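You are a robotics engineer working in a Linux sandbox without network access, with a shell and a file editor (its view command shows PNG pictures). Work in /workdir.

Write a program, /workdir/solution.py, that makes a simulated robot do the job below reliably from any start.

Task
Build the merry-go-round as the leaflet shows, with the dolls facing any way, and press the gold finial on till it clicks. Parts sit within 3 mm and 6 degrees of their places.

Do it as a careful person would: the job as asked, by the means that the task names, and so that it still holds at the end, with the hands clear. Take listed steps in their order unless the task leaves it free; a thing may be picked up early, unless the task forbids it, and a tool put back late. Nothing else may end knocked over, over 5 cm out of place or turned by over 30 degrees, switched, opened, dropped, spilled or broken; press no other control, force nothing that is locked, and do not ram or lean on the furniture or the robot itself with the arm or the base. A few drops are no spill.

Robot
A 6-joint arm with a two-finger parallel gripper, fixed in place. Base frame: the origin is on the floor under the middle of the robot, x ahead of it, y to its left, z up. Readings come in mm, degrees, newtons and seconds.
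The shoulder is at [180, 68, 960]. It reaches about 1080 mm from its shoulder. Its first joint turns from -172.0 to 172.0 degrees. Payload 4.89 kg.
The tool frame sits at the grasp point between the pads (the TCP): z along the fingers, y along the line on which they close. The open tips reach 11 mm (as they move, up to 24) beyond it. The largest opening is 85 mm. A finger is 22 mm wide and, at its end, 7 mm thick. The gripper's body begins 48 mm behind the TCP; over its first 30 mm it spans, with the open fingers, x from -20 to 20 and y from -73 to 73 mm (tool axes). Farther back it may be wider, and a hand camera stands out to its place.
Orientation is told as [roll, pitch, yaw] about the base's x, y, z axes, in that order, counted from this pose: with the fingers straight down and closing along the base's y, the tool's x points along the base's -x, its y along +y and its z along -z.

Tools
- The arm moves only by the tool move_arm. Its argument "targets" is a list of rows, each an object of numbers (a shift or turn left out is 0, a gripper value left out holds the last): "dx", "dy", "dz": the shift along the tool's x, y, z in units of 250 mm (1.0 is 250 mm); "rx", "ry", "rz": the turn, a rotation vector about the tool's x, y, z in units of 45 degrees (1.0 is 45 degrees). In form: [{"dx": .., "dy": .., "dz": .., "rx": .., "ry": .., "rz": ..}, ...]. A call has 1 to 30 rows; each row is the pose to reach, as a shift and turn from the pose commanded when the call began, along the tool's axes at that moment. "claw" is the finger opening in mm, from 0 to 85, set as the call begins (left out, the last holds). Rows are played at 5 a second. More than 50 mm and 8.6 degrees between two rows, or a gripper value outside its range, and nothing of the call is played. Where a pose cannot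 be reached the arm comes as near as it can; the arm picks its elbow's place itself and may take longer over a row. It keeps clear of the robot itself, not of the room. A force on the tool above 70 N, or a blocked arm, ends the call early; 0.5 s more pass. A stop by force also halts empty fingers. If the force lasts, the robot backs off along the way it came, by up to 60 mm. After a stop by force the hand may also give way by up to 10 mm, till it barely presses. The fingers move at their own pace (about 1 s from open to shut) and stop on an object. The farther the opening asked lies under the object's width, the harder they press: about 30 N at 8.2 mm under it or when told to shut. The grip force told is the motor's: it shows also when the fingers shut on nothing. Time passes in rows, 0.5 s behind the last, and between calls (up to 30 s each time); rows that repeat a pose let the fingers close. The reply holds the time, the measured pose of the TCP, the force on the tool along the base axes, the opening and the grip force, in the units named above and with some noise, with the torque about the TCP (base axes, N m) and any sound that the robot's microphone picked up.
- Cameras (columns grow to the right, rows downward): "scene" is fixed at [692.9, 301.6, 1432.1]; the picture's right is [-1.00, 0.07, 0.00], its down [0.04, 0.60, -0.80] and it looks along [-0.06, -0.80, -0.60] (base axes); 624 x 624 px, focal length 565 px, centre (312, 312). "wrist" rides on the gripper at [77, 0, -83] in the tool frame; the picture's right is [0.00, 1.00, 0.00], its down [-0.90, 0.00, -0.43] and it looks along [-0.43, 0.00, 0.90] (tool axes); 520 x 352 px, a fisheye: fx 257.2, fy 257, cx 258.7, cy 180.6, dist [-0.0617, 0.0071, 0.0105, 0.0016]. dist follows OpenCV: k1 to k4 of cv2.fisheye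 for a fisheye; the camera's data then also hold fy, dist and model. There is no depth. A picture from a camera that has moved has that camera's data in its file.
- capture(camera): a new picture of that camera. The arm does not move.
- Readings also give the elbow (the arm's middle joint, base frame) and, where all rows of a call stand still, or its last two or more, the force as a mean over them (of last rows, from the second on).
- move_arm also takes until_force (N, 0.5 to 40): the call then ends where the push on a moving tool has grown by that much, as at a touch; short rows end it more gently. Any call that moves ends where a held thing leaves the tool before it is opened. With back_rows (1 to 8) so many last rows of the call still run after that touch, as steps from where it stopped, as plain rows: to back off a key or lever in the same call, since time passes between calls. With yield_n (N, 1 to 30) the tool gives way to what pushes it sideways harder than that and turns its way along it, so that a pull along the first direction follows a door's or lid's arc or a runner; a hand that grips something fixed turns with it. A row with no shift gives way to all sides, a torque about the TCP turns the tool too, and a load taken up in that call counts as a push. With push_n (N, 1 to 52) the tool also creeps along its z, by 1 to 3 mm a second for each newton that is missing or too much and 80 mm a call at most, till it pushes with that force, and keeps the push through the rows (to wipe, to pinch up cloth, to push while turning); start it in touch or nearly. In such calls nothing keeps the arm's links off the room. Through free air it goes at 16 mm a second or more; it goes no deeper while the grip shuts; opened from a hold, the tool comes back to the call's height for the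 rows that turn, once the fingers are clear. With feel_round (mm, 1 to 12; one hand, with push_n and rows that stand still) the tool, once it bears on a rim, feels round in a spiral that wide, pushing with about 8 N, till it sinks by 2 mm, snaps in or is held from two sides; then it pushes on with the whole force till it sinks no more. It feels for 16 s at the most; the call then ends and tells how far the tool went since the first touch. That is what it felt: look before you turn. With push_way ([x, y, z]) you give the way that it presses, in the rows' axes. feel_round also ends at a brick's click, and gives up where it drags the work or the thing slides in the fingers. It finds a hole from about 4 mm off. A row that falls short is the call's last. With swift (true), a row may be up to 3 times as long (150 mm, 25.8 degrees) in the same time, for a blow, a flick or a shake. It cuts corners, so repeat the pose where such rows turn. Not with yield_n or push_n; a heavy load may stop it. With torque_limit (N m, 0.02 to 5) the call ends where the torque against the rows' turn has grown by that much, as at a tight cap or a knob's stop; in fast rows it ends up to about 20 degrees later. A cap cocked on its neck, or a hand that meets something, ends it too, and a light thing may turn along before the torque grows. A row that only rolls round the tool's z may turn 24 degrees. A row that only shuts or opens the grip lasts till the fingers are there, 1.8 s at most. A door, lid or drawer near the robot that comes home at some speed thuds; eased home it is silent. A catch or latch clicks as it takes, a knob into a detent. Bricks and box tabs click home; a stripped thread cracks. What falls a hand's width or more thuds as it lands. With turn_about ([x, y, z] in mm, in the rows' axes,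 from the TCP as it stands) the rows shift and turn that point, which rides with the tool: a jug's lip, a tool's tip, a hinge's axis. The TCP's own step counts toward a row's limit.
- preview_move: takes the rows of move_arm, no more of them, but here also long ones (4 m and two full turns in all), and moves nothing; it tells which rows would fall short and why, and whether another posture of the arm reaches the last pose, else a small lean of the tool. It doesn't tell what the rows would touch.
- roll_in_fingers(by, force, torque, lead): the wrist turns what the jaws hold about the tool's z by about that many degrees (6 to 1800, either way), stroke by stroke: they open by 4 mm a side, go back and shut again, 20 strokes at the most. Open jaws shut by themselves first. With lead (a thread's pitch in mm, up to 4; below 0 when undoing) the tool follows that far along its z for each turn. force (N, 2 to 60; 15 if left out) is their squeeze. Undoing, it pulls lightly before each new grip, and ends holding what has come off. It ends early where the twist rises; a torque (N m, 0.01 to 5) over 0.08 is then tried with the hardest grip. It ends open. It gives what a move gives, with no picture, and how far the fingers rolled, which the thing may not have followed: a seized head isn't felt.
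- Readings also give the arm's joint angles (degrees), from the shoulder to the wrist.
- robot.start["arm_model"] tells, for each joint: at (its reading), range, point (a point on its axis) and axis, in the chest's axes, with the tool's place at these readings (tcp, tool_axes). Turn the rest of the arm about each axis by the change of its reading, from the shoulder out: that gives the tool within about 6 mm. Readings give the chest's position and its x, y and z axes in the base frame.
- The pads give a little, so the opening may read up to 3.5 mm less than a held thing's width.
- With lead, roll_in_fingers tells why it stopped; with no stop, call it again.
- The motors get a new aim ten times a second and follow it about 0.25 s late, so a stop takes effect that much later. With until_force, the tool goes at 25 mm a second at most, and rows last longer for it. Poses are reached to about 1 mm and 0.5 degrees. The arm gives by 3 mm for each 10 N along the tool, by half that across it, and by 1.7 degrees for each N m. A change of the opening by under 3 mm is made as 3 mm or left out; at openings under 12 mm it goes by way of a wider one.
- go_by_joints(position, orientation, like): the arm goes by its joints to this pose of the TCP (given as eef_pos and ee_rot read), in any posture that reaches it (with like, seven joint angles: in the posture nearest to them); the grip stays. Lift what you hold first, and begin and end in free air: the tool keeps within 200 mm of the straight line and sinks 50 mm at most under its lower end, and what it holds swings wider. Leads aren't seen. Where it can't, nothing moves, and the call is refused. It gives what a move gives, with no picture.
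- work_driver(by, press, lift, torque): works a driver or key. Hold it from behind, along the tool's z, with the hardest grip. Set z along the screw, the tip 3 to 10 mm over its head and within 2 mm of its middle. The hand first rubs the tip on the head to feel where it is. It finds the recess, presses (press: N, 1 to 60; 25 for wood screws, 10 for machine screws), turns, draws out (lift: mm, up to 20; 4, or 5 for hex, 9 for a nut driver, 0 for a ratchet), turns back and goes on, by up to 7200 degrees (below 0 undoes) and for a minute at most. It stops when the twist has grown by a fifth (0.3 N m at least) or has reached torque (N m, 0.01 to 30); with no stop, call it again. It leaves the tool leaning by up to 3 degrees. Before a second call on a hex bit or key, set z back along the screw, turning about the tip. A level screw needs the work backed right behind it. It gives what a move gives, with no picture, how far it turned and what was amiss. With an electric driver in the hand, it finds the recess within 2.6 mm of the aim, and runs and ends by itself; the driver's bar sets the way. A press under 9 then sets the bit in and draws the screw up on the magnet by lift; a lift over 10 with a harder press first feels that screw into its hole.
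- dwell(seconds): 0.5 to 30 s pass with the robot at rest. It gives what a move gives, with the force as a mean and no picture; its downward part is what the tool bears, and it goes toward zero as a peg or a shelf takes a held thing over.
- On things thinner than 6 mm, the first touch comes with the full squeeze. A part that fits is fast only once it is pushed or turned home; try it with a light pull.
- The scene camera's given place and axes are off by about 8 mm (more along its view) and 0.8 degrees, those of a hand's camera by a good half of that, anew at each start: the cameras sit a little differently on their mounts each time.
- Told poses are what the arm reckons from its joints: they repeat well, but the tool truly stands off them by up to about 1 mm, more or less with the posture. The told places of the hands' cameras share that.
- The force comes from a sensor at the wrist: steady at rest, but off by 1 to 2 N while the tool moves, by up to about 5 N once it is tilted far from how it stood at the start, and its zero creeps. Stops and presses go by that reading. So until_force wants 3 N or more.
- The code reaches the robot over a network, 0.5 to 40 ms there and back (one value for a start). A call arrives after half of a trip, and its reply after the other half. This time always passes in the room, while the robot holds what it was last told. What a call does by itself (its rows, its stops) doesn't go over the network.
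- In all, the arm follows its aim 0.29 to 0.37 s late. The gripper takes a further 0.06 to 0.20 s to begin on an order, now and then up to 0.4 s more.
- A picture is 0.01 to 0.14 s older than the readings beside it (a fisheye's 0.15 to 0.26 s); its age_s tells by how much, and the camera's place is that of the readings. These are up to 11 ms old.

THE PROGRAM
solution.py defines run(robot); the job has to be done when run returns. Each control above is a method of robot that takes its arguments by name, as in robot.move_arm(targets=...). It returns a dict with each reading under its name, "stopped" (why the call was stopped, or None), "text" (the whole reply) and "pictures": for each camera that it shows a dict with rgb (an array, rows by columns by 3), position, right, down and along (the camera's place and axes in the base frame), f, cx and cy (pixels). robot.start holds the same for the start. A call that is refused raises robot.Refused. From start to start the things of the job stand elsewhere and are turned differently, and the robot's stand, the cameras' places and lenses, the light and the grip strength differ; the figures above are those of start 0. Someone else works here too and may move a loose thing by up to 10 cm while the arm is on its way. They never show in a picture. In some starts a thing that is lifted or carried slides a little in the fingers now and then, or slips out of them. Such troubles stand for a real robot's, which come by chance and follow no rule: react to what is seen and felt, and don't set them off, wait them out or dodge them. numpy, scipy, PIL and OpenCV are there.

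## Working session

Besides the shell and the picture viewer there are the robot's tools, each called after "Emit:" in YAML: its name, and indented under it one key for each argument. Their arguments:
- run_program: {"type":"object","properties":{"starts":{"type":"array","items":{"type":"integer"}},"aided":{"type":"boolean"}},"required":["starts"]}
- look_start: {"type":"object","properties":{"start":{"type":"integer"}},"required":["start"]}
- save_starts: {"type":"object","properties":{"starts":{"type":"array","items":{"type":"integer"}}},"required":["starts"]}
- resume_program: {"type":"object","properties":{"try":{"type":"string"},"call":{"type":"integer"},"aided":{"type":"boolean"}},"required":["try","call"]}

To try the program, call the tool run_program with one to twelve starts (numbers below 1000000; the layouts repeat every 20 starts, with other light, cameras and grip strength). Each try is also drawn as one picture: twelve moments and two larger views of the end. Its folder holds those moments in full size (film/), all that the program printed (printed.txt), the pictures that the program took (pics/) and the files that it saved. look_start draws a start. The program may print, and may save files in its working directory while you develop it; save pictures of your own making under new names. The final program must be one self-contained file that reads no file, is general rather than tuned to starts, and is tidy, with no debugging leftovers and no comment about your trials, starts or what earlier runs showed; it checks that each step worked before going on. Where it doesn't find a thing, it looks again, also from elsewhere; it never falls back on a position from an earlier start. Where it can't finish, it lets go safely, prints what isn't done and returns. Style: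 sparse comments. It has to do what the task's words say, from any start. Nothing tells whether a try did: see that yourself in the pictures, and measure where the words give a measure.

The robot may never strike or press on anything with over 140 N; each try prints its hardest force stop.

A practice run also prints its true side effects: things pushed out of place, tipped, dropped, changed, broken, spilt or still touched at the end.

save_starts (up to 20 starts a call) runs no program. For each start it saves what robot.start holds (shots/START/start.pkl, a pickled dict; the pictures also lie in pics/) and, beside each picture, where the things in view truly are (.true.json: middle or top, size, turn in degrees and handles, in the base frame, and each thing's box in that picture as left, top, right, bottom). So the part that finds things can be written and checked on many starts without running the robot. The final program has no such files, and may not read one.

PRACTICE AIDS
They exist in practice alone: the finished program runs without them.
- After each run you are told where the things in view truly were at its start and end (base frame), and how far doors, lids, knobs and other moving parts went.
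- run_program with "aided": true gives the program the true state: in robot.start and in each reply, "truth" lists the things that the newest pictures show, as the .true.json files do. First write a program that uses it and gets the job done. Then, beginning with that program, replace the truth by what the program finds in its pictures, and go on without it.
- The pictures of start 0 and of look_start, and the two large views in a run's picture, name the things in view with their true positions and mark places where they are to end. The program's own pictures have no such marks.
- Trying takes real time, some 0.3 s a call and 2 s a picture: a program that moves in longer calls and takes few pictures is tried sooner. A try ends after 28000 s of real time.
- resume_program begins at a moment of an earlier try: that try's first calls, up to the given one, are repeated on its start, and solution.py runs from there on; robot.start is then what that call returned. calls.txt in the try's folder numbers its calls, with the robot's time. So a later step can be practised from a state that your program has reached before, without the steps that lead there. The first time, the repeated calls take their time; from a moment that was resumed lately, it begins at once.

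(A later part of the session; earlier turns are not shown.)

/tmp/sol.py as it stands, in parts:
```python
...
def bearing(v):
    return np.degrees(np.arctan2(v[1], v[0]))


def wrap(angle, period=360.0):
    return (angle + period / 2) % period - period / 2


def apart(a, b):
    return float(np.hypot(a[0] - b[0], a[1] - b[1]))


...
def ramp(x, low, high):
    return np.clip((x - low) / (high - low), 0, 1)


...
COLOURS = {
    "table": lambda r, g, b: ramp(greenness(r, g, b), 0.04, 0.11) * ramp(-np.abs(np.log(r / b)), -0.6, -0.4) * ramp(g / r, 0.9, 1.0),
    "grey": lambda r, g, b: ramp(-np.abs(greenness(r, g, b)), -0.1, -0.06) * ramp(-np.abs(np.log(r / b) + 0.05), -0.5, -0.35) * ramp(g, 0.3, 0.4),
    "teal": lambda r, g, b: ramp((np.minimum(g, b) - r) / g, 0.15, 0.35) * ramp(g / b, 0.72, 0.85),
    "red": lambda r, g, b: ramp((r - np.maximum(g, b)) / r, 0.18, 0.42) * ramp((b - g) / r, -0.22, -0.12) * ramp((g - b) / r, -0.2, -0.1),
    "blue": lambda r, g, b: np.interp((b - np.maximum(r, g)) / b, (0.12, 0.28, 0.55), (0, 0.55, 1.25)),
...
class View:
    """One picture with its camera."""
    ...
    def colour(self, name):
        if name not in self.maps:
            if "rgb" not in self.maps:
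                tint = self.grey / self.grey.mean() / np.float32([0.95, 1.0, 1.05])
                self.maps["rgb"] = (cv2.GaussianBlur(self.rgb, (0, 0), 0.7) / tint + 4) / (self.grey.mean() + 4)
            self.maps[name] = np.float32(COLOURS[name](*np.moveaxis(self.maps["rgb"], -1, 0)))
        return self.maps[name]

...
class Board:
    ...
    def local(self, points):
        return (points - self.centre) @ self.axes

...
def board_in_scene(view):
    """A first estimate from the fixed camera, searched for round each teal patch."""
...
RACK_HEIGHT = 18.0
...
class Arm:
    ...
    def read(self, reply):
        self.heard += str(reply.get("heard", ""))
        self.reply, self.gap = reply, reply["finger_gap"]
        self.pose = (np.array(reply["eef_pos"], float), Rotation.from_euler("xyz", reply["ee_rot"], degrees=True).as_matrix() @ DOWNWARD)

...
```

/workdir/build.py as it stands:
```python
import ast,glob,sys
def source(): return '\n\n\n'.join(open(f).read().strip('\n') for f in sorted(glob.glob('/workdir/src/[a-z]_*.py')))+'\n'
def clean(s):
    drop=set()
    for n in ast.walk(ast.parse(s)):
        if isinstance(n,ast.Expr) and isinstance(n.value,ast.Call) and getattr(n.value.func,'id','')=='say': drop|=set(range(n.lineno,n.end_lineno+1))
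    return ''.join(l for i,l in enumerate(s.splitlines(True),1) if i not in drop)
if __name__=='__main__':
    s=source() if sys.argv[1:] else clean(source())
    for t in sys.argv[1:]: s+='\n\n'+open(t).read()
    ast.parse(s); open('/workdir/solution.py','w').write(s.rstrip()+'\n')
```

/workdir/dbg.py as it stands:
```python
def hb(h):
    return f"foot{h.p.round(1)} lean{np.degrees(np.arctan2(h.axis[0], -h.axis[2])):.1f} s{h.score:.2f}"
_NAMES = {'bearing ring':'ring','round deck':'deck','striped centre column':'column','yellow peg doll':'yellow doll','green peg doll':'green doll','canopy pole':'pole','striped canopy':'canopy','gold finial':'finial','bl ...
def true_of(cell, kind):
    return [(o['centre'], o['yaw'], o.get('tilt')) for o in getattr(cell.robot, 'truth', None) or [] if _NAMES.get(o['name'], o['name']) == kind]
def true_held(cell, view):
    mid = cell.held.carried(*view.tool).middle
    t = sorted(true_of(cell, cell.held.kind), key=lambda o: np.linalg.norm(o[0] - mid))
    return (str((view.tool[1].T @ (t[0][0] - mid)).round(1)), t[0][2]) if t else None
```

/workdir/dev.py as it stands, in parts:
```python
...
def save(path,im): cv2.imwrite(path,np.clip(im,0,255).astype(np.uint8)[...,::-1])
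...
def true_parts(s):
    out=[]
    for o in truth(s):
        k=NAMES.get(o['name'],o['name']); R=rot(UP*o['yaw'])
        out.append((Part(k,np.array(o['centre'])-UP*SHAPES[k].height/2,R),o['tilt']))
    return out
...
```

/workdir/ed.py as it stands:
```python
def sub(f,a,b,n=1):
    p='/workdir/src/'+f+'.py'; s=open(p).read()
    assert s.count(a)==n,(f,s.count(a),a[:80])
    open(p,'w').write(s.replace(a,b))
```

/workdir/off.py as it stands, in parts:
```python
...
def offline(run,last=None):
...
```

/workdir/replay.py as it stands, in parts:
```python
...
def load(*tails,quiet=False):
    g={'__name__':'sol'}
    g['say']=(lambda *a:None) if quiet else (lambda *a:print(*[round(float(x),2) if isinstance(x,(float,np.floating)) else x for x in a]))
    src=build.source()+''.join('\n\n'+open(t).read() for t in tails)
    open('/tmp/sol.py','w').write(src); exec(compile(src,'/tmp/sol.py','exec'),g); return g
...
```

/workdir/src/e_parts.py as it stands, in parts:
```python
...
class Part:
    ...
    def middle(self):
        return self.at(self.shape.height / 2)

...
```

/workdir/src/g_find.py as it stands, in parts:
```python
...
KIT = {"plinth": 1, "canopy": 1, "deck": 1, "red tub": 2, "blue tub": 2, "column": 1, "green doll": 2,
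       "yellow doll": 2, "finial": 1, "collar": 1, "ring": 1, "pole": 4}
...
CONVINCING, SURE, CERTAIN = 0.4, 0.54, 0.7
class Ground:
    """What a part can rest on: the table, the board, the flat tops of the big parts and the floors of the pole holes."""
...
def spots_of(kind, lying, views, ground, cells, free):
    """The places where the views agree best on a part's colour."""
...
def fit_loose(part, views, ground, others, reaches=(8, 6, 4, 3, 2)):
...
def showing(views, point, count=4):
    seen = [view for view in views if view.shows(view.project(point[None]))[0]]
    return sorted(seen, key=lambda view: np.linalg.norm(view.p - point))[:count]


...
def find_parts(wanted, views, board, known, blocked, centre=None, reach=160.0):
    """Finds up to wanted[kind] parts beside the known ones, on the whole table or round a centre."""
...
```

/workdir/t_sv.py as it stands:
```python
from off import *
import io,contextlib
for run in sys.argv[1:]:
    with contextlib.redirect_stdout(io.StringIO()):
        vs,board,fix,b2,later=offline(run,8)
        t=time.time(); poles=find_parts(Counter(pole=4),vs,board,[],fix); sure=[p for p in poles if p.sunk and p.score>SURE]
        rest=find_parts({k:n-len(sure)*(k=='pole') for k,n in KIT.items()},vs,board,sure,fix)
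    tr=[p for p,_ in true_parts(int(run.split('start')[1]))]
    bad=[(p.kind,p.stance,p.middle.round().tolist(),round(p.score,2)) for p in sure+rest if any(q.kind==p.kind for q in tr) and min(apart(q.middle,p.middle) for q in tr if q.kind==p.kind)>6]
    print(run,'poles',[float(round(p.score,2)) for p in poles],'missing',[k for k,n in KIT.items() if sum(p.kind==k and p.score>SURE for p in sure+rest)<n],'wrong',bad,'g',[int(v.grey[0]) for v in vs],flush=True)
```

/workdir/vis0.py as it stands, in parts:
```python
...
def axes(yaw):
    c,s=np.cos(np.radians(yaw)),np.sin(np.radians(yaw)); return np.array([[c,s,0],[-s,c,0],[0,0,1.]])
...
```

View /tmp/m.png

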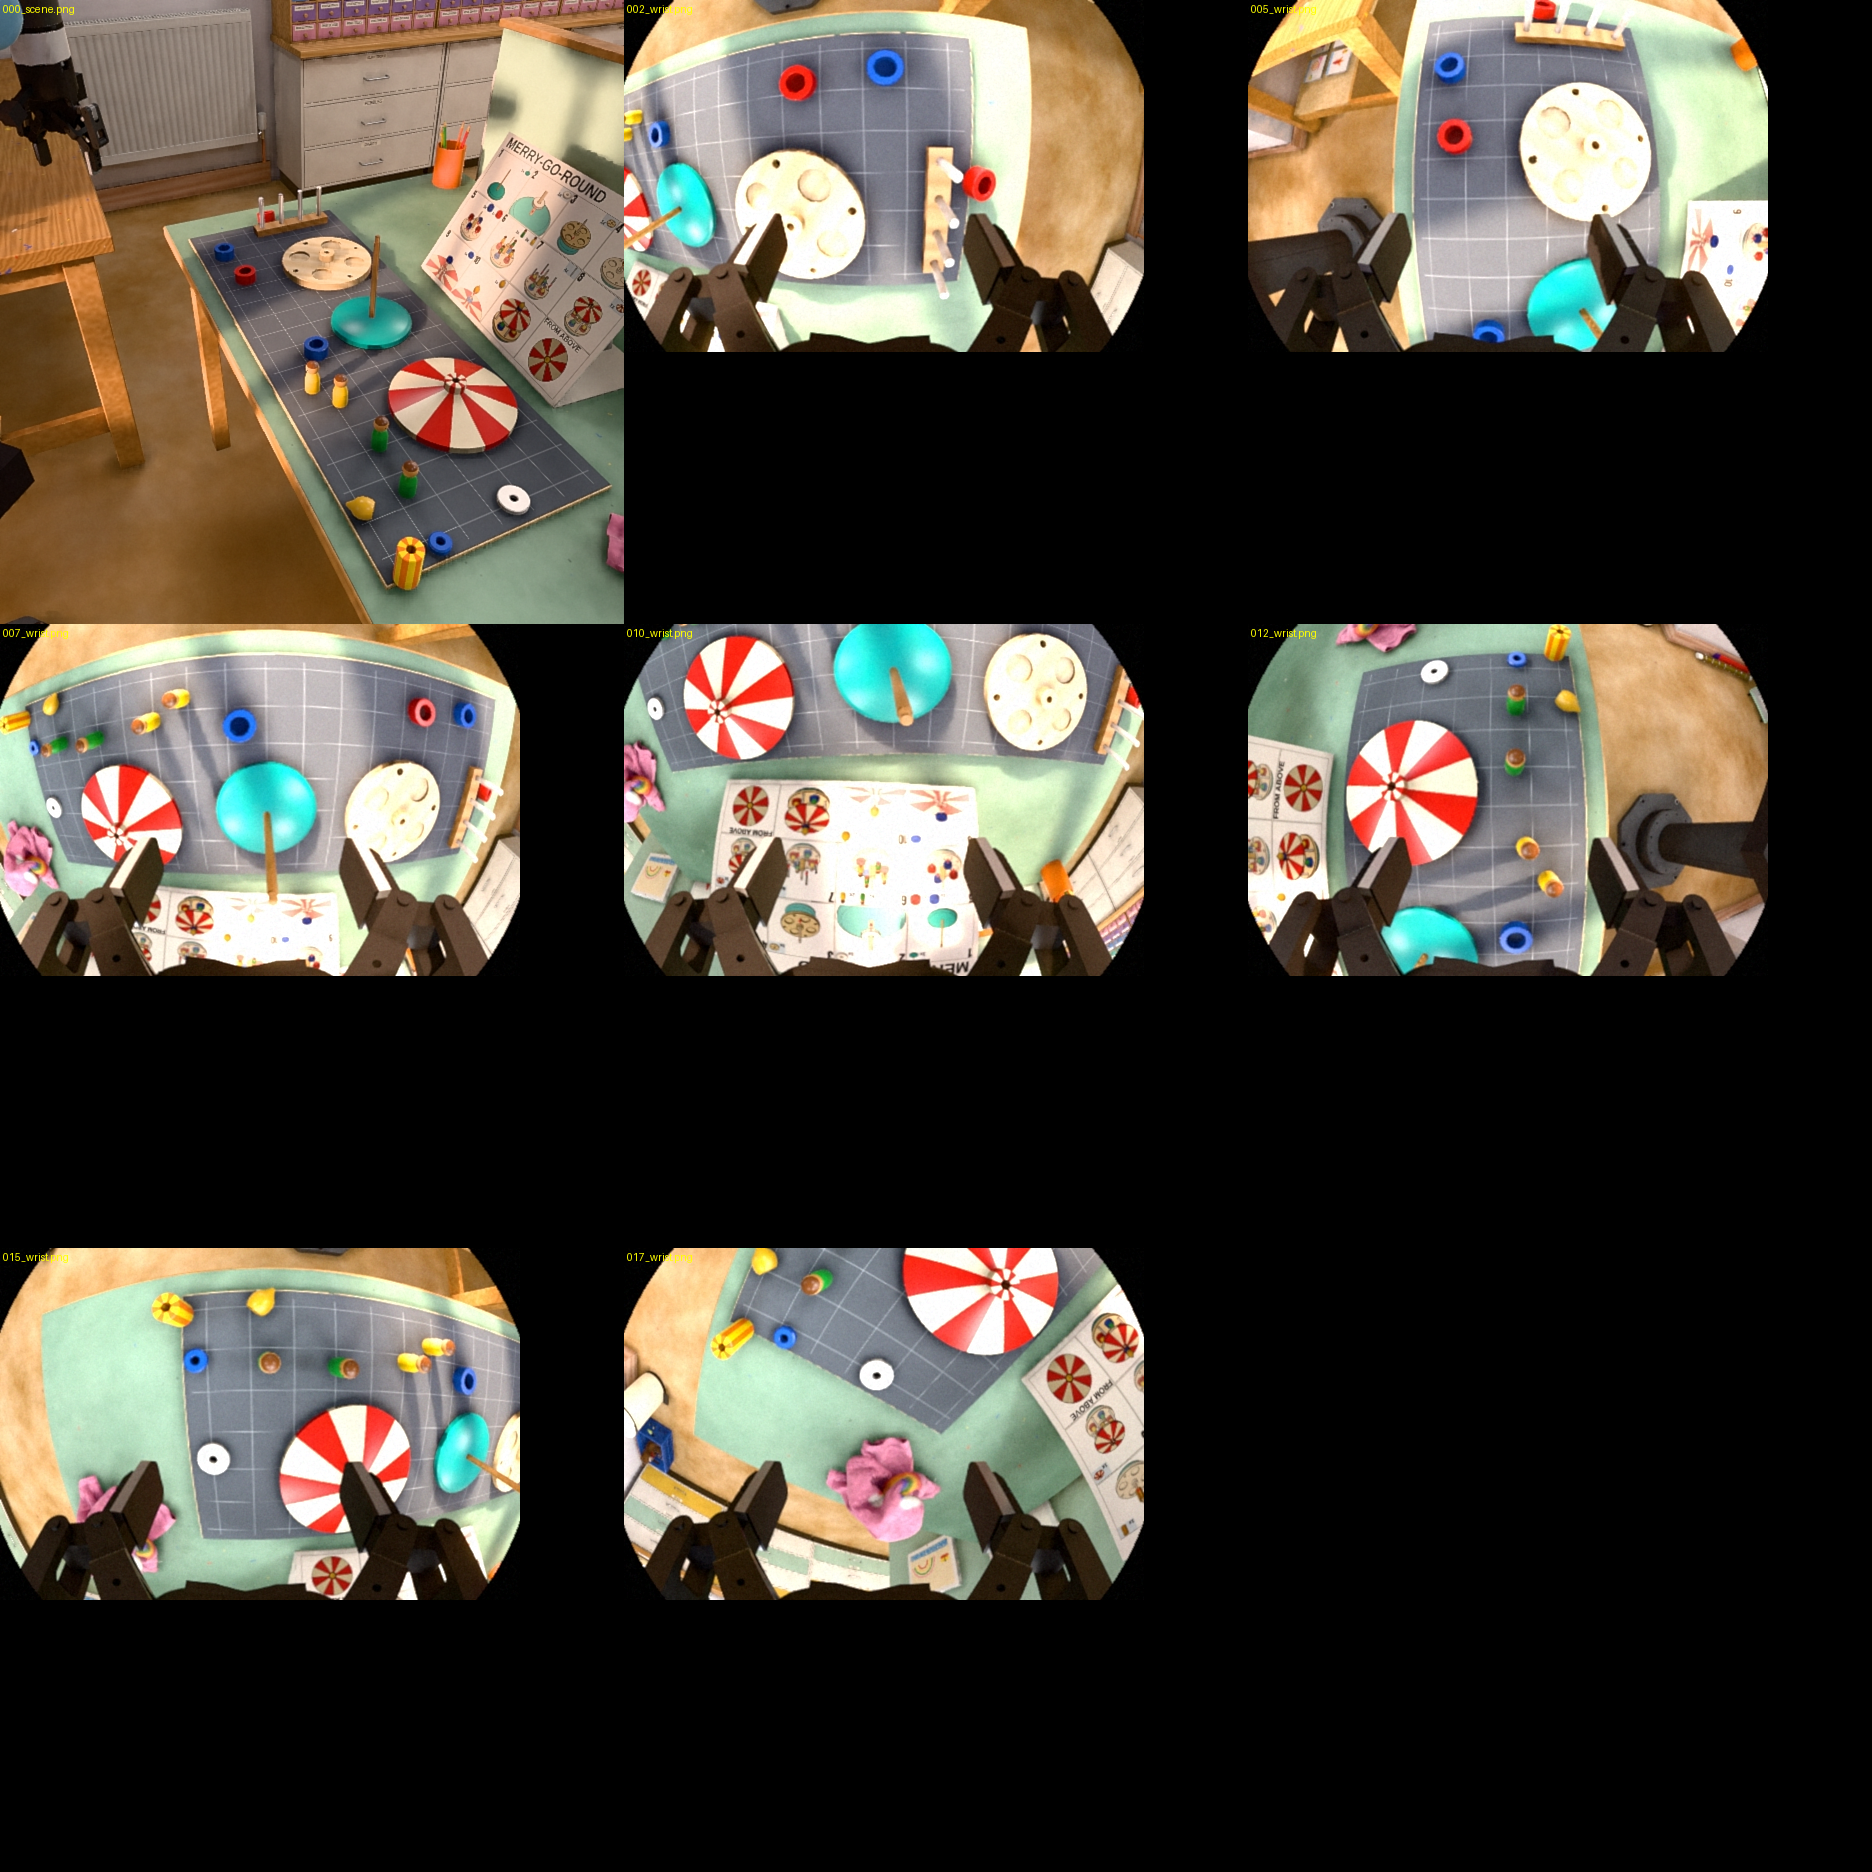

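```bash
cd /workdir && sed -n '/^def refine/,/^def read_turn/p' src/e_parts.py; sed -n '1,110p' src/e_parts.py; cat > t_137.py <<'E'
from off import *
vs,board,fix,b2,later=offline('026_start137',140)
print([v.grey.round() for v in vs])
tr=[p for p,_ in true_parts(137)]
for p in tr:
    if p.kind in('deck','pole'):
        near=showing(vs,p.middle)
        f=fit_loose(p,near,Ground(board),[]); print(p.kind,p.middle.round(),f.middle.round(),round(f.score,2),[round(fit_loose(p,[v],Ground(board),[]).score,2) for v in near+list(later.values())])
rows=[np.hstack([v.rgb]+[np.repeat(v.colour(c)[...,None],3,2)*255 for c in('wood','white')]) for v in (vs[0],vs[1],vs[2],list(later.values())[-1])]
Image.fromarray(np.vstack(rows).clip(0,255).astype(np.uint8)).save('/tmp/m.png')
for p in find_parts(KIT,vs,board,[],fix): print(p.kind,p.stance,p.middle.round(),round(p.score,2),p.sunk)
E
./py t_137.py
```

```text
def refine(part, views, prior, reaches=(8, 6, 4, 3, 2, 2), others=()):
    """Fits a part's pose to its edges. prior(part) gives the likely pose, a frame and the spreads in that frame."""
    others = [other for other in others if other.kind != part.kind or apart(other.p, part.p) > 8]
    swell = 0.0
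    for reach in reaches:
        likely, frame, spread = prior(part)
        pivot = part.middle
        tilt = turn_of(part.R @ likely.R.T) if part.shape.period else turn_of(swing(likely.axis, part.axis))
        stiff = np.zeros((7, 7))
        stiff[:3, :3] = stiff[3:6, 3:6] = frame.T
        stiff[6, 6] = 1
        stiff /= np.r_[spread, 0.4][:, None]
        strain = stiff @ np.r_[pivot - likely.middle, tilt, swell]
        rows, wanted, trust, hits, expected = [], [], [], 0.0, 0.0
        for view in views:
            near = [o for o in others if angle_between(o.middle - view.p, pivot - view.p) < np.degrees(
                (o.shape.height + 2 * o.shape.radius) / 1.5 / np.linalg.norm(o.middle - view.p)
                + (part.shape.height + 2 * part.shape.radius) / 2 / np.linalg.norm(pivot - view.p))]
            edges = measure_edges(view, part, reach, near)
            if edges is None:
                continue
            points, normal, offset, good, outer = edges
            where = part.world(points)
            uv = view.project(where)
            grad = np.stack([((view.project(where + 0.1 * e) - uv) * normal).sum(1) / 0.1 for e in np.eye(3)], 1)
            rows.append(np.c_[grad, np.radians(np.cross(where - pivot, grad)), outer])
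            wanted.append(offset - swell * outer)
            trust.append(good * min(1.0, 20 / (good.sum() + 1e-9)) / 0.4 ** 2)
            hits += ((good > 0) * np.exp(-0.5 * (wanted[-1] / 1.0) ** 2)).sum()
            expected += len(offset)
        if not rows:
            return replace(part, score=0.0)
        J, wanted, trust = np.vstack(rows), np.concatenate(wanted), np.concatenate(trust)
        step = np.zeros(7)
        for width in (reach, reach / 2, reach / 4, reach / 4):
            w = trust / (1 + ((J @ step - wanted) / max(width, 0.6)) ** 2) ** 1.5
            step = np.linalg.solve((J.T * w) @ J + stiff.T @ stiff + 1e-3 * np.eye(7), (J.T * w) @ wanted - stiff.T @ strain)
        if not any(x or y for x, y, *_ in part.shape.rims):
            step[3:6] -= part.axis * (part.axis @ step[3:6])
        turn, swell = rot(step[3:6]), swell + step[6]
        part = replace(part, p=pivot + step[:3] + turn @ (part.p - pivot), R=turn @ part.R, score=hits / (expected + 8))
    return part


def around(likely, shift=(8, 8, 1), turn=(1, 1, 10), frame=np.eye(3)):
    return lambda part: (likely, frame, np.r_[shift, turn])


def read_turn(part, views):
# ---------------------------------------------------------------- the parts

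def ball(radius, height):
    return [(radius * np.sin(a), height - radius * np.cos(a)) for a in np.linspace(0.15, np.pi - 0.15, 11)]


@dataclass
class Shape:
    """A turned part: convex pieces as (colour, [(radius, height)]), rims as (x, y, height, radius, bright side, facing).

    A pattern that repeats every period degrees has marks: (colour, sign, radius, height, angle, width in degrees).
    """
    pieces: list
    rims: list = field(default_factory=list)
    period: float = 0.0
    marks: tuple = ()
    reversible: bool = False

    def __post_init__(self):
        self.radius = max(r for _, outline in self.pieces for r, _ in outline)
        self.height = max(h for _, outline in self.pieces for _, h in outline)
        turn = np.linspace(0, 2 * np.pi, 96 if self.radius > 30 else 40, endpoint=False)
        self.colour = self.pieces[0][0]
        self.skins = [np.array([(r * np.cos(a), r * np.sin(a), h) for r, h in outline for a in turn]) for _, outline in self.pieces]


def tube(colour, radius, height, bore, *pattern):
    rims = [(0, 0, height, bore, -1, 1), (0, 0, 0, bore, -1, -1)]
    if colour == "white":
        rims += [(0, 0, height, radius, 1, 1), (0, 0, 0, radius, 1, -1)]
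    return Shape([(colour, [(radius, 0), (radius, height)])], rims, *pattern, reversible=True)


def tub(colour):
    return Shape([(colour, [(18.3, 0), (19.6, 0.6), (20.1, 2), (20.1, 20), (19.6, 21.4), (18.3, 22)])], [(0, 0, 22, 12.3, -1, 1)])


def doll(colour):
    return Shape([(colour, [(10.8, 0), (10.8, 19.2), (6, 37)]), ("head", ball(10.3, 45.7))])


DECK_TOP, SEAT_CIRCLE, POLE_CIRCLE = 16.0, 56.0, 76.0
AXLE_TOP, PLINTH_TOP = 178.0, 18.0

SHAPES = {
    "plinth": Shape([("teal", [(70, 0), (70, 11.5), (60, 16), (30, PLINTH_TOP)]),
                     ("warm", [(5, PLINTH_TOP), (5, AXLE_TOP - 11), (4, AXLE_TOP)])]),
    "ring": tube("white", 19.5, 8, 5.5),
    "deck": Shape([("wood", [(89, 0), (89, DECK_TOP)]), (None, [(15, DECK_TOP), (15, 32)])],
                  [(0, 0, DECK_TOP, 89, 1, 1), (0, 0, 32, 5.5, -1, 1)]
                  + [(*(SEAT_CIRCLE * heading(90 * i))[:2], DECK_TOP, 20.6, -1, 1) for i in range(4)]
                  + [(*(POLE_CIRCLE * heading(45 + 90 * i))[:2], DECK_TOP, 5.5, -1, 1) for i in range(4)],
                  90, ("light", -1, POLE_CIRCLE, DECK_TOP, 45, 8)),
    "column": tube("striped", 15, 56.3, 5.3, 60, ("orange", 1, 10.5, 56, 15, 30)),
    "red tub": tub("red"),
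    "blue tub": tub("blue"),
    "yellow doll": doll("yellow"),
    "green doll": doll("green"),
    "pole": Shape([("white", [(5, 0), (5, 84)])], reversible=True),
    "canopy": Shape([("canopy", [(94, 0), (94, 11.5), (17, 36.5)]), (None, [(16, 36), (16, 50)])], [(0, 0, 50, 5.5, -1, 1)],
                    60, ("red", 1, 65, 21, 15, 30)),
    "collar": Shape([("blue", [(12.5, 0), (14, 5), (12.5, 10)])], [(0, 0, 10, 6.3, -1, 1), (0, 0, 0, 6.3, -1, -1)], reversible=True),
    "finial": Shape([("yellow", [(10, 0), (12.2, 4), (13.3, 10), (13.3, 13), (12, 20), (7.4, 26)]), ("yellow", [(7.4, 26), (1.3, 36.5)])],
                    [(0, 0, 0, 4.5, -1, -1)]),
}


@dataclass(eq=False)
class Part:
    """A part's pose: p is the middle of its foot, R's third column its axis."""
    kind: str
    p: np.ndarray
    R: np.ndarray
    score: float = 0.0
    stance: str = "upright"
    sunk: float = 0.0
    misses: int = 0

    @property
    def shape(self):
        return SHAPES[self.kind]

    @property
    def axis(self):
        return self.R[:, 2]

    @property
    def middle(self):
        return self.at(self.shape.height / 2)

    def at(self, height):
        return self.p + self.axis * height

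    def world(self, local):
        return local @ self.R.T + self.p

    def carried(self, p, R):
        return replace(self, p=R @ self.p + p, R=R @ self.R)

    def within(self, p, R):
        return replace(self, p=R.T @ (self.p - p), R=R.T @ self.R)


def outlines(part, eye):
    """Each piece's outline as seen from a point: (corners in a flat view, corners on the part)."""
    toward = unit(part.middle - eye)
    if part.shape.radius > 30 and np.linalg.norm(part.middle - eye) < 220:
        toward = unit(toward + unit(-part.axis * np.sign((eye - part.p) @ part.axis)))
    frame = swing(UP, toward)

[array([128., 127., 139.], dtype=float32), array([123., 124., 136.], dtype=float32), array([125., 128., 137.], dtype=float32), array([120., 122., 131.], dtype=float32), array([113., 117., 125.], dtype=float32), array([127., 131., 139.], dtype=float32), array([120., 127., 137.], dtype=float32)]
deck [ 792. -406.  764.] [ 792. -407.  764.] 0.5 [np.float64(0.42), np.float64(0.54), np.float64(0.51), np.float64(0.42), np.float64(0.4), np.float64(0.58), np.float64(0.51), np.float64(0.55)]
pole [ 866. -230.  790.] [ 867. -230.  790.] 0.6 [np.float64(0.68), np.float64(0.65), np.float64(0.5), 0.0, 0.0, np.float64(0.54), np.float64(0.46), 0.0]
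pole [ 898. -262.  790.] [ 899. -262.  790.] 0.62 [np.float64(0.48), np.float64(0.64), np.float64(0.58), 0.0, 0.0, np.float64(0.5), np.float64(0.52), 0.0]
pole [ 930. -293.  790.] [ 931. -294.  790.] 0.58 [np.float64(0.49), np.float64(0.58), np.float64(0.54), 0.0, 0.0, np.float64(0.54), np.float64(0.55), np.float64(0.55)]
pole [ 962. -325.  790.] [ 962. -326.  790.] 0.52 [np.float64(0.52), np.float64(0.54), np.float64(0.47), np.float64(0.43), 0.0, 0.0, np.float64(0.58), np.float64(0.48), np.float64(0.59)]
canopy upright [ 492. -713.  773.] 0.87 0.0
plinth upright [ 637. -545.  837.] 0.87 0.0
deck upright [ 793. -407.  764.] 0.48 0.0
blue tub upright [ 529. -483.  758.] 0.84 0.0
green doll upright [ 375. -634.  776.] 0.82 0.0
red tub upright [ 686. -276.  759.] 0.82 0.0
blue tub upright [ 749. -199.  758.] 0.81 0.0
green doll upright [ 315. -688.  776.] 0.78 0.0
collar upright [ 253. -744.  752.] 0.72 0.0
red tub leaning [ 925. -213.  754.] 0.65 0.0
column upright [ 200. -715.  776.] 0.86 0.0
finial lying [ 261. -639.  762.] 0.83 0.0
yellow doll upright [ 435. -556.  776.] 0.62 0.0
yellow doll upright [ 448. -507.  776.] 0.57 0.0
pole upright [ 867. -230.  790.] 0.76 18.0
ring upright [ 348. -818.  752.] 0.72 0.0
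pole lying [ 873. -433.  760.] 0.46 0.0
pole lying [ 801. -547.  749.] 0.41 0.0
```

View /tmp/m.png

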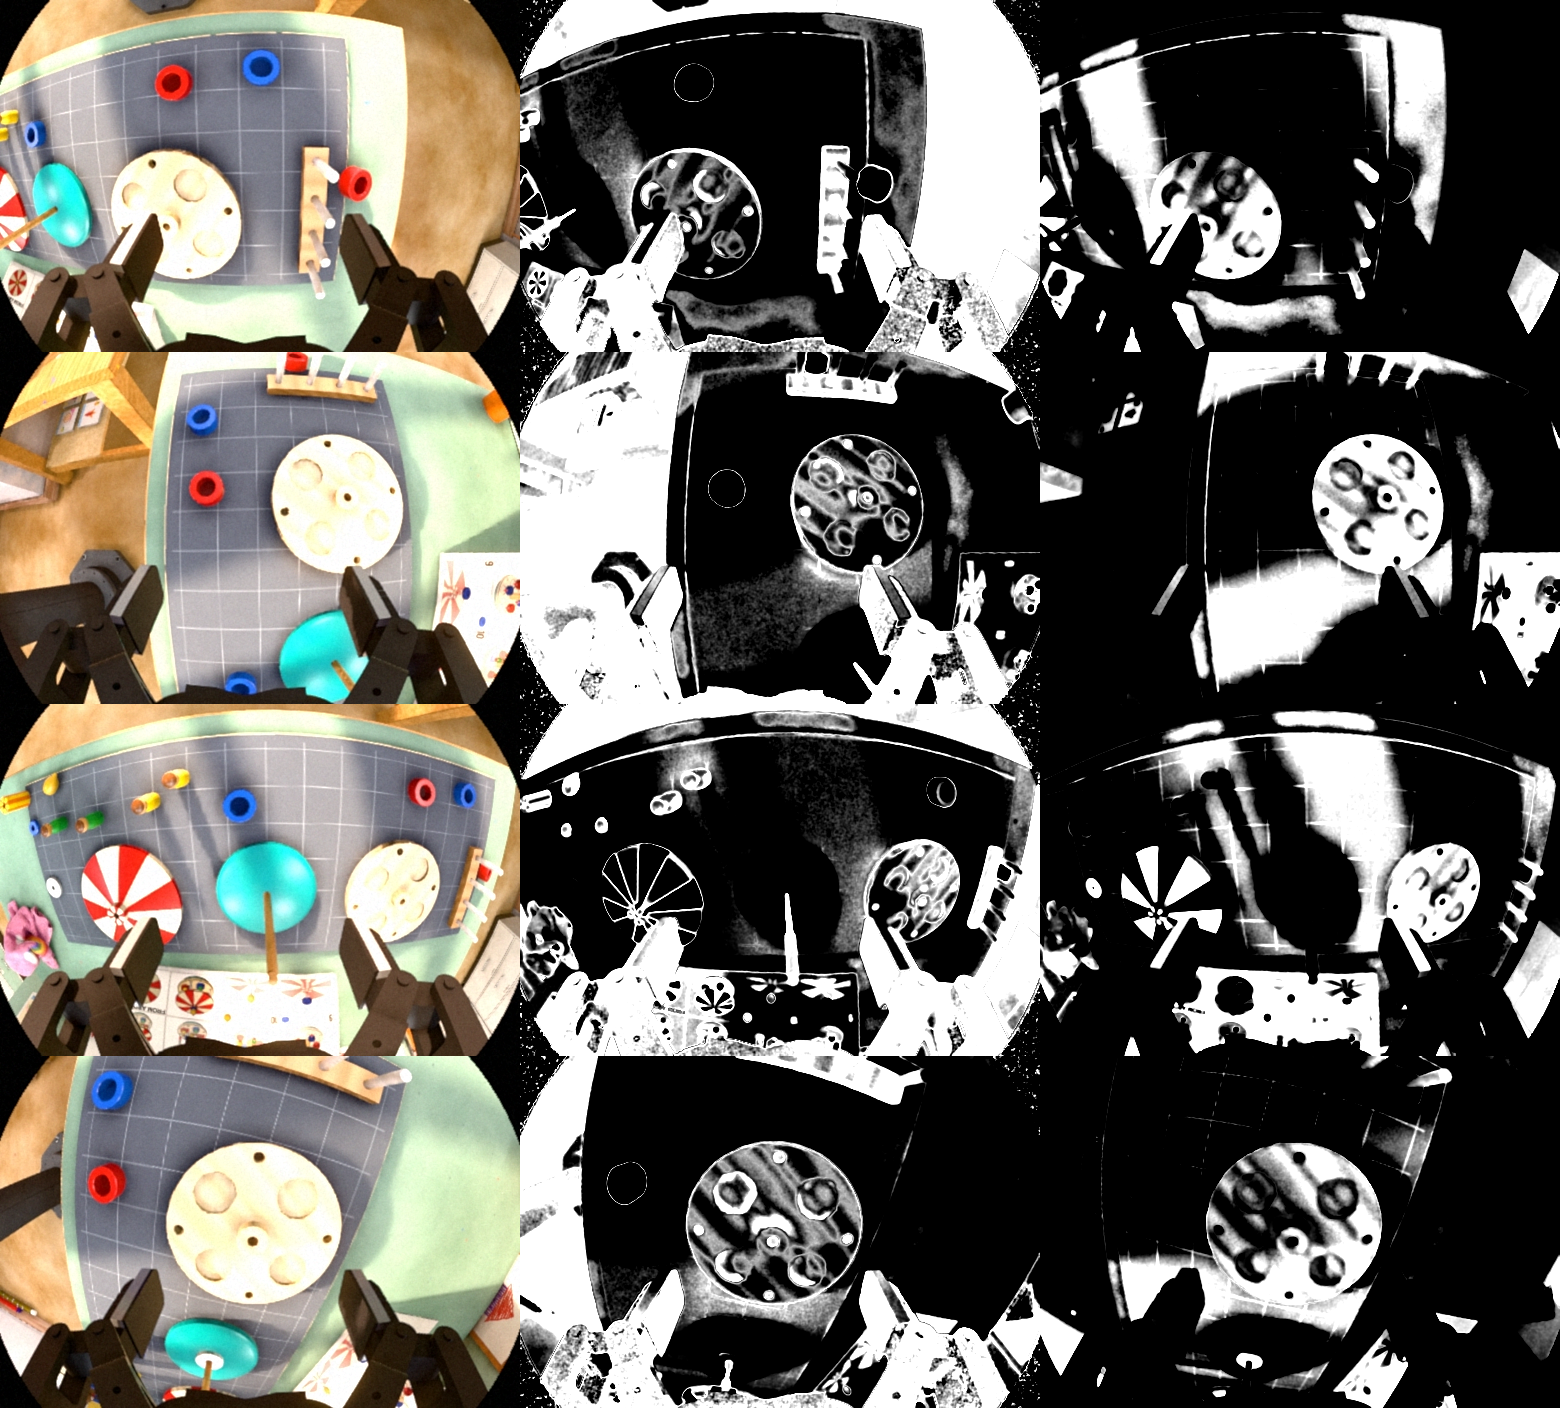

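```bash
cd /workdir && cat src/f_room.py; sed -n '/^def measure_edges/,/^def refine/p' src/e_parts.py; cat > t_rk.py <<'E'
from off import *
for s in range(20):
    tr=[p for p,_ in true_parts(s)]
    P=np.array([p.middle for p in tr if p.kind=='pole'])
    st=pickle.load(open(f'shots/{s}/start.pkl','rb')); b=board_in_scene(View(st['pictures']['scene']))
    L=b.local(P)[:,:2]
    if len(L)>1: print(s,L.round().tolist(),np.linalg.norm(np.diff(L,axis=0),axis=1).round(1), round(wrap(bearing(L[-1]-L[0]),180)))
E
./py t_rk.py; ls runs | tr '\n' ' '
```

```text
# ---------------------------------------------------------------- the things round the parts

LEAFLET = np.array([427.0, 306.0])
RACK_HEIGHT = 18.0


def leaflet_points(board, x, flat):
    axes = board.axes @ rot(UP * x[2]) @ rot([-x[3], 0, 0])
    return board.world([x[0], x[1], -BOARD_THICK]) + flat[..., :1] * axes[:, 0] + flat[..., 1:] * axes[:, 2]


def find_leaflet(views, board):
    """The leaflet's place along and behind the board, its turn and its tilt."""
    width, height = LEAFLET
    edge = np.array([(a * width, h, 0, s) for h, s in ((0, -1), (height, 1)) for a in np.linspace(-0.47, 0.47, 24)]
                    + [(s * width / 2, a * height, s, 0) for s in (-1, 1) for a in np.linspace(0.04, 0.96, 18)])

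    def misfit(x, margin):
        offsets = np.array([0.3, 0.65, 1.0, -0.3, -0.65, -1.0])[:, None, None] * margin
        points, total = leaflet_points(board, x, edge[:, :2] + offsets * edge[:, 2:]), 0.0
        for view in views:
            uv = view.project(points)
            paper = view.sample(view.colour("paper"), uv)
            total += ((paper[:3] - paper[3:]) * view.shows(uv).all(0)).mean()
        return total

    guesses = [(u, v, yaw, 33) for u in range(-200, 201, 40) for v in range(190, 320, 30) for yaw in range(-24, 25, 12)]
    x = np.array(min(guesses, key=lambda guess: misfit(guess, 35)), float)
    for margin in (24, 10):
        start = x + np.vstack([np.zeros(4), np.diag([4, 4, 1, 1]) * margin / 8])
        x = minimize(misfit, x, (margin,), method="Nelder-Mead", options=dict(initial_simplex=start, xatol=0.5, fatol=1e-3)).x
    return x


def leaflet_posts(board, x):
    flat = np.stack(np.meshgrid(np.linspace(-0.5, 0.5, 22), np.linspace(0.03, 1, 15)), -1).reshape(-1, 2) * LEAFLET
    points = leaflet_points(board, x - [0, 0, 0, 3], flat)
    back = leaflet_points(board, x + [0, 0, 0, 12], flat[-22:])
    back[:, 2] = points[-1, 2]
    return np.array([(px, py, 15.0, pz) for px, py, pz in np.vstack([points, back])])


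def cloth_posts(views, board):
    u, v = np.meshgrid(np.arange(-760.0, 761, 14), np.arange(-300.0, 421, 14))
    points = board.world(np.stack([u, v, 0 * u - 3], -1))
    pink, weight = votes(views, "pink", points)
    patch = ndi.binary_opening((pink > 0.4) & (weight > 0.2) & (board.inset(points) < 0), np.ones((2, 2)))
    depth = 14 * ndi.distance_transform_edt(ndi.binary_fill_holes(patch))
    return np.c_[points[depth > 0][:, :2], np.full((depth > 0).sum(), 10.0), board.z - BOARD_THICK + np.minimum(1.2 * depth[depth > 0], 85)]


def posts_of(part):
    """Upright cylinders (x, y, radius, top) that cover a part."""
    posts = []
    tilt = np.hypot(*part.axis[:2])
    for _, outline in part.shape.pieces:
        radii, heights = np.array(outline, float).T
        levels = np.linspace(heights[0], heights[-1], 2 + int(np.ptp(radii) / 6 + np.ptp(heights) * tilt / 6))
        for low, high in zip(levels, levels[1:]):
            radius = np.interp(np.linspace(low, high, 4), heights, radii).max()
            top = max(part.at(low)[2], part.at(high)[2]) + radius * tilt
            posts.append((*part.at((low + high) / 2)[:2], np.hypot(radius, tilt * (high - low) / 2), top))
    return np.array(posts)


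def rack_posts(poles):
    """The bar that a row of poles stands in."""
    feet = np.array([pole.p for pole in poles])
    middle = feet.mean(0)
    along = np.linalg.svd(feet - middle)[2][0]
    half = np.abs((feet - middle) @ along).max() + 12
    return np.array([(*(middle + s * along)[:2], 18.0, middle[2] + RACK_HEIGHT) for s in np.linspace(-half, half, 13)])

def measure_edges(view, part, reach, others):
    """Looks across each expected edge for the true one."""
    steps = np.arange(-reach - 4, reach + 4.1, 0.5)
    out = []
    for colour, points, uv, normal in contour_points(view, part, 3.0):
        keep = view.shows(uv + 3 * normal) & view.shows(uv - 3 * normal)
        for other in others:
            flat, hulls = outlines(other, view.p)
            for (hull, corners) in hulls:
                where = part.world(points)
                nearer = np.linalg.norm(other.world(corners.mean(0)) - view.p) < np.linalg.norm(where - view.p, axis=1)
                if other.shape.radius > 30:
                    nearer = where[:, 2] < other.world(corners)[:, 2].max() - 3
                keep &= ~(nearer & inside(hull, flat(where), 2500 / view.f[0]))
        if not keep.any():
            continue
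        points, uv, normal = points[keep], uv[keep], normal[keep]
        sideways = (normal[:, ::-1] * [1, -1])[:, None, None] * np.array([-0.8, 0, 0.8])[:, None, None]
        strip = uv[:, None, None] + normal[:, None, None] * steps[:, None] + sideways
        rgb = view.sample(view.rgb, strip, cv2.INTER_CUBIC).mean(1) / view.grey.mean()
        slope = ndi.gaussian_filter1d(rgb, 1.6, axis=1, order=1)
        strength = np.linalg.norm(slope, axis=-1) if colour else -slope.sum(-1) / 1.7
        contrast = edge_contrast(view, colour, strip)
        peak = (strength >= np.roll(strength, 1, 1)) & (strength > np.roll(strength, -1, 1)) & (np.abs(steps) <= reach)
        merit = np.sqrt(strength.clip(0)) * contrast * peak * (1 - 0.4 * (steps / reach) ** 2)
        rows, i = np.arange(len(uv)), merit[:, 1:-1].argmax(1) + 1
        a, b, c = strength[rows, i - 1], strength[rows, i], strength[rows, i + 1]
        offset = steps[i] + 0.25 * (a - c) / np.minimum(a - 2 * b + c, -1e-9)
        good = (merit[rows, i] > 0) & (contrast[rows, i] > 0.25) & (b > 0.012)
        out.append((points, normal, np.where(good, offset, 0), good * ramp(contrast[rows, i], 0.0, 0.6), np.full(len(uv), bool(colour))))
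    return [np.concatenate(column) for column in zip(*out)] if out else None


def refine(part, views, prior, reaches=(8, 6, 4, 3, 2, 2), others=()):
0 [[-399.0, -8.0], [-398.0, 36.0], [-397.0, 81.0], [-397.0, 127.0]] [43.8 45.3 45.3] 89
1 [[-377.0, -3.0], [-377.0, 41.0], [-376.0, 87.0], [-375.0, 132.0]] [44.6 45.3 45.3] 89
2 [[-383.0, -18.0], [-383.0, 27.0], [-383.0, 71.0], [-384.0, 116.0]] [45.3 43.8 45.3] -90
3 [[-374.0, -25.0], [-374.0, 20.0], [-373.0, 64.0], [-373.0, 110.0]] [45.3 44.6 45.3] 90
4 [[-379.0, -1.0], [-379.0, 45.0], [-379.0, 89.0], [-379.0, 134.0]] [45.3 44.6 45.3] 90
5 [[-404.0, 5.0], [-404.0, 50.0], [-402.0, 95.0], [-401.0, 140.0]] [45.3 44.6 45.3] 89
6 [[-362.0, -7.0], [-362.0, 38.0], [-362.0, 83.0], [-362.0, 129.0]] [45.3 45.3 45.3] 90
7 [[-377.0, -11.0], [-376.0, 33.0], [-375.0, 78.0], [-374.0, 123.0]] [44.6 44.6 45.3] 89
8 [[-384.0, -5.0], [-384.0, 40.0], [-382.0, 84.0], [-382.0, 129.0]] [44.6 44.6 45.3] 89
9 [[-404.0, -15.0], [-404.0, 30.0], [-403.0, 76.0], [-403.0, 121.0]] [45.3 45.3 45.3] 90
10 [[-382.0, -4.0], [-381.0, 41.0], [-382.0, 86.0], [-382.0, 131.0]] [44.6 45.3 45.3] -90
11 [[-370.0, -11.0], [-371.0, 34.0], [-371.0, 79.0], [-372.0, 124.0]] [45.3 45.3 44.6] -89
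12 [[-374.0, -30.0], [-375.0, 15.0], [-375.0, 60.0], [-376.0, 105.0]] [45.3 44.6 45.3] -89
13 [[-384.0, -13.0], [-384.0, 31.0], [-384.0, 77.0], [-384.0, 122.0]] [44.6 45.3 45.3] 90
14 [[-401.0, -2.0], [-400.0, 43.0], [-400.0, 88.0], [-399.0, 133.0]] [44.6 45.3 45.3] 89
15 [[-395.0, 3.0], [-395.0, 48.0], [-395.0, 92.0], [-395.0, 138.0]] [45.3 44.6 45.3] -90
16 [[-392.0, -29.0], [-392.0, 16.0], [-391.0, 61.0], [-392.0, 106.0]] [45.3 44.6 45.3] 90
17 [[-389.0, -18.0], [-388.0, 28.0], [-389.0, 72.0], [-389.0, 117.0]] [45.3 44.6 45.3] -90
18 [[-408.0, -42.0], [-408.0, 3.0], [-409.0, 47.0], [-409.0, 92.0]] [45.3 43.8 45.3] -89
19 [[-396.0, -25.0], [-395.0, 20.0], [-394.0, 65.0], [-394.0, 110.0]] [45.3 45.3 44.6] 89
002_start14 003_start0 004_start0 004_start1 004_start2 004_start3 004_start4 004_start6 005_start0 005_start1 005_start11 005_start12 005_start14 005_start16 005_start18 005_start3 005_start4 005_start8 006_start0 007_start0 008_start0 009_start0 010_start0 011_start0 012_start0 012_start1 012_start4 012_start8 013_start1 014_start22 014_start23 014_start26 014_start29 014_start32 014_start34 014_start36 014_start37 015_start17 015_start25 015_start27 015_start30 015_start31 015_start33 015_start35 015_start38 015_start39 015_start40 015_start41 015_start46 016_start45 016_start47 016_start49 016_start50 016_start53 016_start55 016_start58 016_start59 016_start60 016_start61 016_start64 016_start68 017_start45 017_start47 017_start49 017_start50 017_start60 017_start62 017_start63 017_start71 017_start72 017_start74 017_start76 017_start77 018_start45 018_start49 018_start50 018_start60 018_start62 018_start63 018_start76 018_start78 019_start45 019_start49 019_start50 019_start60 019_start63 019_start78 020_start60 020_start81 020_start82 020_start85 020_start87 020_start89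 020_start93 020_start99 021_start60 021_start82 021_start85 021_start89 021_start93 021_start99 022_start100 022_start101 022_start102 022_start103 022_start104 022_start105 022_start106 022_start107 022_start108 022_start109 022_start110 022_start111 023_start112 023_start113 023_start114 023_start115 023_start116 023_start117 023_start118 023_start119 024_start103 024_start106 024_start114 024_start119 025_start106 025_start108 025_start114 025_start119 026_start120 026_start122 026_start125 026_start128 026_start132 026_start133 026_start134 026_start135 026_start136 026_start137 026_start138 026_start139 
```

```bash
cd /workdir && cat > e_tmp.py <<'E'
from ed import sub
sub('b_view', '''            self.maps[name] = np.float32(COLOURS[name](*np.moveaxis(self.maps["rgb"], -1, 0)))
''', '''            self.maps[name] = np.float32(COLOURS[name](*np.moveaxis(self.maps["rgb"], -1, 0)))
            if name == "wood":
                # Pale wood loses its tint where the picture is overexposed.
                glare = ramp(self.rgb[..., 0], 245, 252) * ramp(self.rgb[..., 1], 220, 235)
                self.maps[name] = np.maximum(self.maps[name], cv2.GaussianBlur(glare, (0, 0), 0.7))
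''')
sub('f_room', "RACK_HEIGHT = 18.0\n", "RACK_HEIGHT, RACK_PITCH = 18.0, 45.0\n")
sub('g_find', '''def find_parts(''', '''def rack_mates(part, board, taken):
    """The rack's holes on both sides of a pole that stands in it, as far as no other find is there."""
    if part.sunk != RACK_HEIGHT or part.score <= SURE:
        return []
    holes = [part.p + side * RACK_PITCH * board.axes[:, 1] for side in (-1, 1)]
    return [(1.0, hole, False) for hole in holes if not any(other.score > SURE and apart(other.p, hole) < 15 for other in taken)]


def find_parts(''')
sub('g_find', '''            spots = [spot for lying in stances for spot in spots_of(kind, lying, views, ground, cells, free)]
            tries = 0
            for _, spot, lying in sorted(spots, key=lambda entry: -entry[0]):
                sure = [fit for fit in fits if fit.score > CERTAIN]
''', '''            spots = sorted((spot for lying in stances for spot in spots_of(kind, lying, views, ground, cells, free)), key=lambda entry: entry[0])
            spots += [spot for part in known if part.kind == kind for spot in rack_mates(part, board, known)]
            tries = 0
            while spots:
                _, spot, lying = spots.pop()
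                sure = [fit for fit in fits if fit.score > CERTAIN]
''')
sub('g_find', '''                    fine = [fit_loose(guess, near, ground, others) for guess in rough]
                    fits += sorted(fine, key=lambda fit: -fit.score)[:1]
''', '''                    fine = [fit_loose(guess, near, ground, others) for guess in rough]
                    for fit in sorted(fine, key=lambda fit: -fit.score)[:1]:
                        fits.append(fit)
                        spots += rack_mates(fit, board, others + fits)
''')
E
./py e_tmp.py; rm e_tmp.py; cat py; cat dev.py | head -20; python3 - <<'E'
s=open('/workdir/t_sv.py').read()
s=s.replace("'g',[int(v.grey[0]) for v in vs]","'deck',[float(round(p.score,2)) for p in rest if p.kind=='deck'],'g',max(int(v.grey[0]) for v in vs),'t',round(time.time()-t)")
open('/workdir/t_sv.py','w').write(s)
E
python3 build.py dbg.py rec.py >/dev/null; time (./py t_sv.py 026_start137 026_start120 026_start122 026_start125 026_start128 026_start132 > /tmp/a.txt & ./py t_sv.py 026_start135 026_start133 026_start134 026_start136 026_start138 026_start139 > /tmp/b.txt; wait); cat /tmp/a.txt /tmp/b.txt
```

```text
#!/bin/bash
cd /workdir; PYTHONPATH=/workdir:$PYTHONPATH OMP_NUM_THREADS=1 OPENBLAS_NUM_THREADS=1 python3 "$@"
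import build,pickle,json,glob,time
exec(compile(build.source(),'main','exec'))
np.set_printoptions(precision=2,suppress=True,linewidth=200)
STARTS=(0,1,3,4,8,11,12,14,16,18)
def truth(s): return json.load(open(f'shots/{s%20}/pics/000_scene.true.json'))['things']
def true_board(s):
    p=[o for o in truth(s) if o['name']=='canopy pole'][0]['centre']; return Board([p[0]-262,p[1]-283.3,748,-135])
def tool_of(r): return np.array(r['eef_pos'],float),Rotation.from_euler('xyz',r['ee_rot'],degrees=True).as_matrix()@DOWNWARD
def save(path,im): cv2.imwrite(path,np.clip(im,0,255).astype(np.uint8)[...,::-1])
_L={}
def log(s):
    if s not in _L: _L[s]=pickle.load(open(f'runs/005_start{s}/log.pkl','rb'))
    return _L[s]
def grid(ims,cols):
    h=max(i.shape[0] for i in ims);w=max(i.shape[1] for i in ims)
    ims=[np.pad(i,((0,h-i.shape[0]),(0,w-i.shape[1]),(0,0))) for i in ims]; ims+=[ims[0]*0]*(-len(ims)%cols)
    return np.vstack([np.hstack(ims[i:i+cols]) for i in range(0,len(ims),cols)])
def views_of(s,n=None,mount=np.zeros(6)): return [View(l['pic'],mount,tool_of(l['r']),l['r']['finger_gap']) for l in log(s)[:n]]
def scene_of(s): return View(pickle.load(open(f'shots/{s}/start.pkl','rb'))['pictures']['scene'])
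CAL=pickle.load(open('cal.pkl','rb'))
026_start137 poles [0.78, 0.76, 0.74, 0.69] missing [] wrong [] deck [0.55] g 128 t 14
026_start120 poles [0.76, 0.74, 0.72, 0.68] missing [] wrong [] deck [0.73] g 104 t 10
026_start122 poles [0.75, 0.72, 0.71, 0.7] missing [] wrong [] deck [0.68] g 142 t 17
026_start125 poles [0.76, 0.74, 0.7, 0.68] missing [] wrong [] deck [0.71] g 118 t 11
026_start128 poles [0.84, 0.83, 0.83, 0.82] missing [] wrong [] deck [0.82] g 104 t 12
026_start132 poles [0.77, 0.74, 0.71, 0.69] missing [] wrong [] deck [0.73] g 126 t 12
026_start135 poles [0.77, 0.75, 0.69, 0.66] missing ['column'] wrong [] deck [0.73] g 172 t 15
026_start133 poles [0.74, 0.73, 0.71, 0.71] missing [] wrong [] deck [0.73] g 122 t 9
026_start134 poles [0.78, 0.78, 0.76, 0.76] missing [] wrong [] deck [0.69] g 138 t 17
026_start136 poles [0.86, 0.86, 0.84, 0.84] missing [] wrong [] deck [0.75] g 131 t 12
026_start138 poles [0.81, 0.78, 0.77, 0.72] missing [] wrong [] deck [0.77] g 124 t 10
026_start139 poles [0.74, 0.73, 0.72, 0.71] missing [] wrong [] deck [0.72] g 127 t 14
real	1m45.403s
user	3m22.287s
sys	0m3.769s
```

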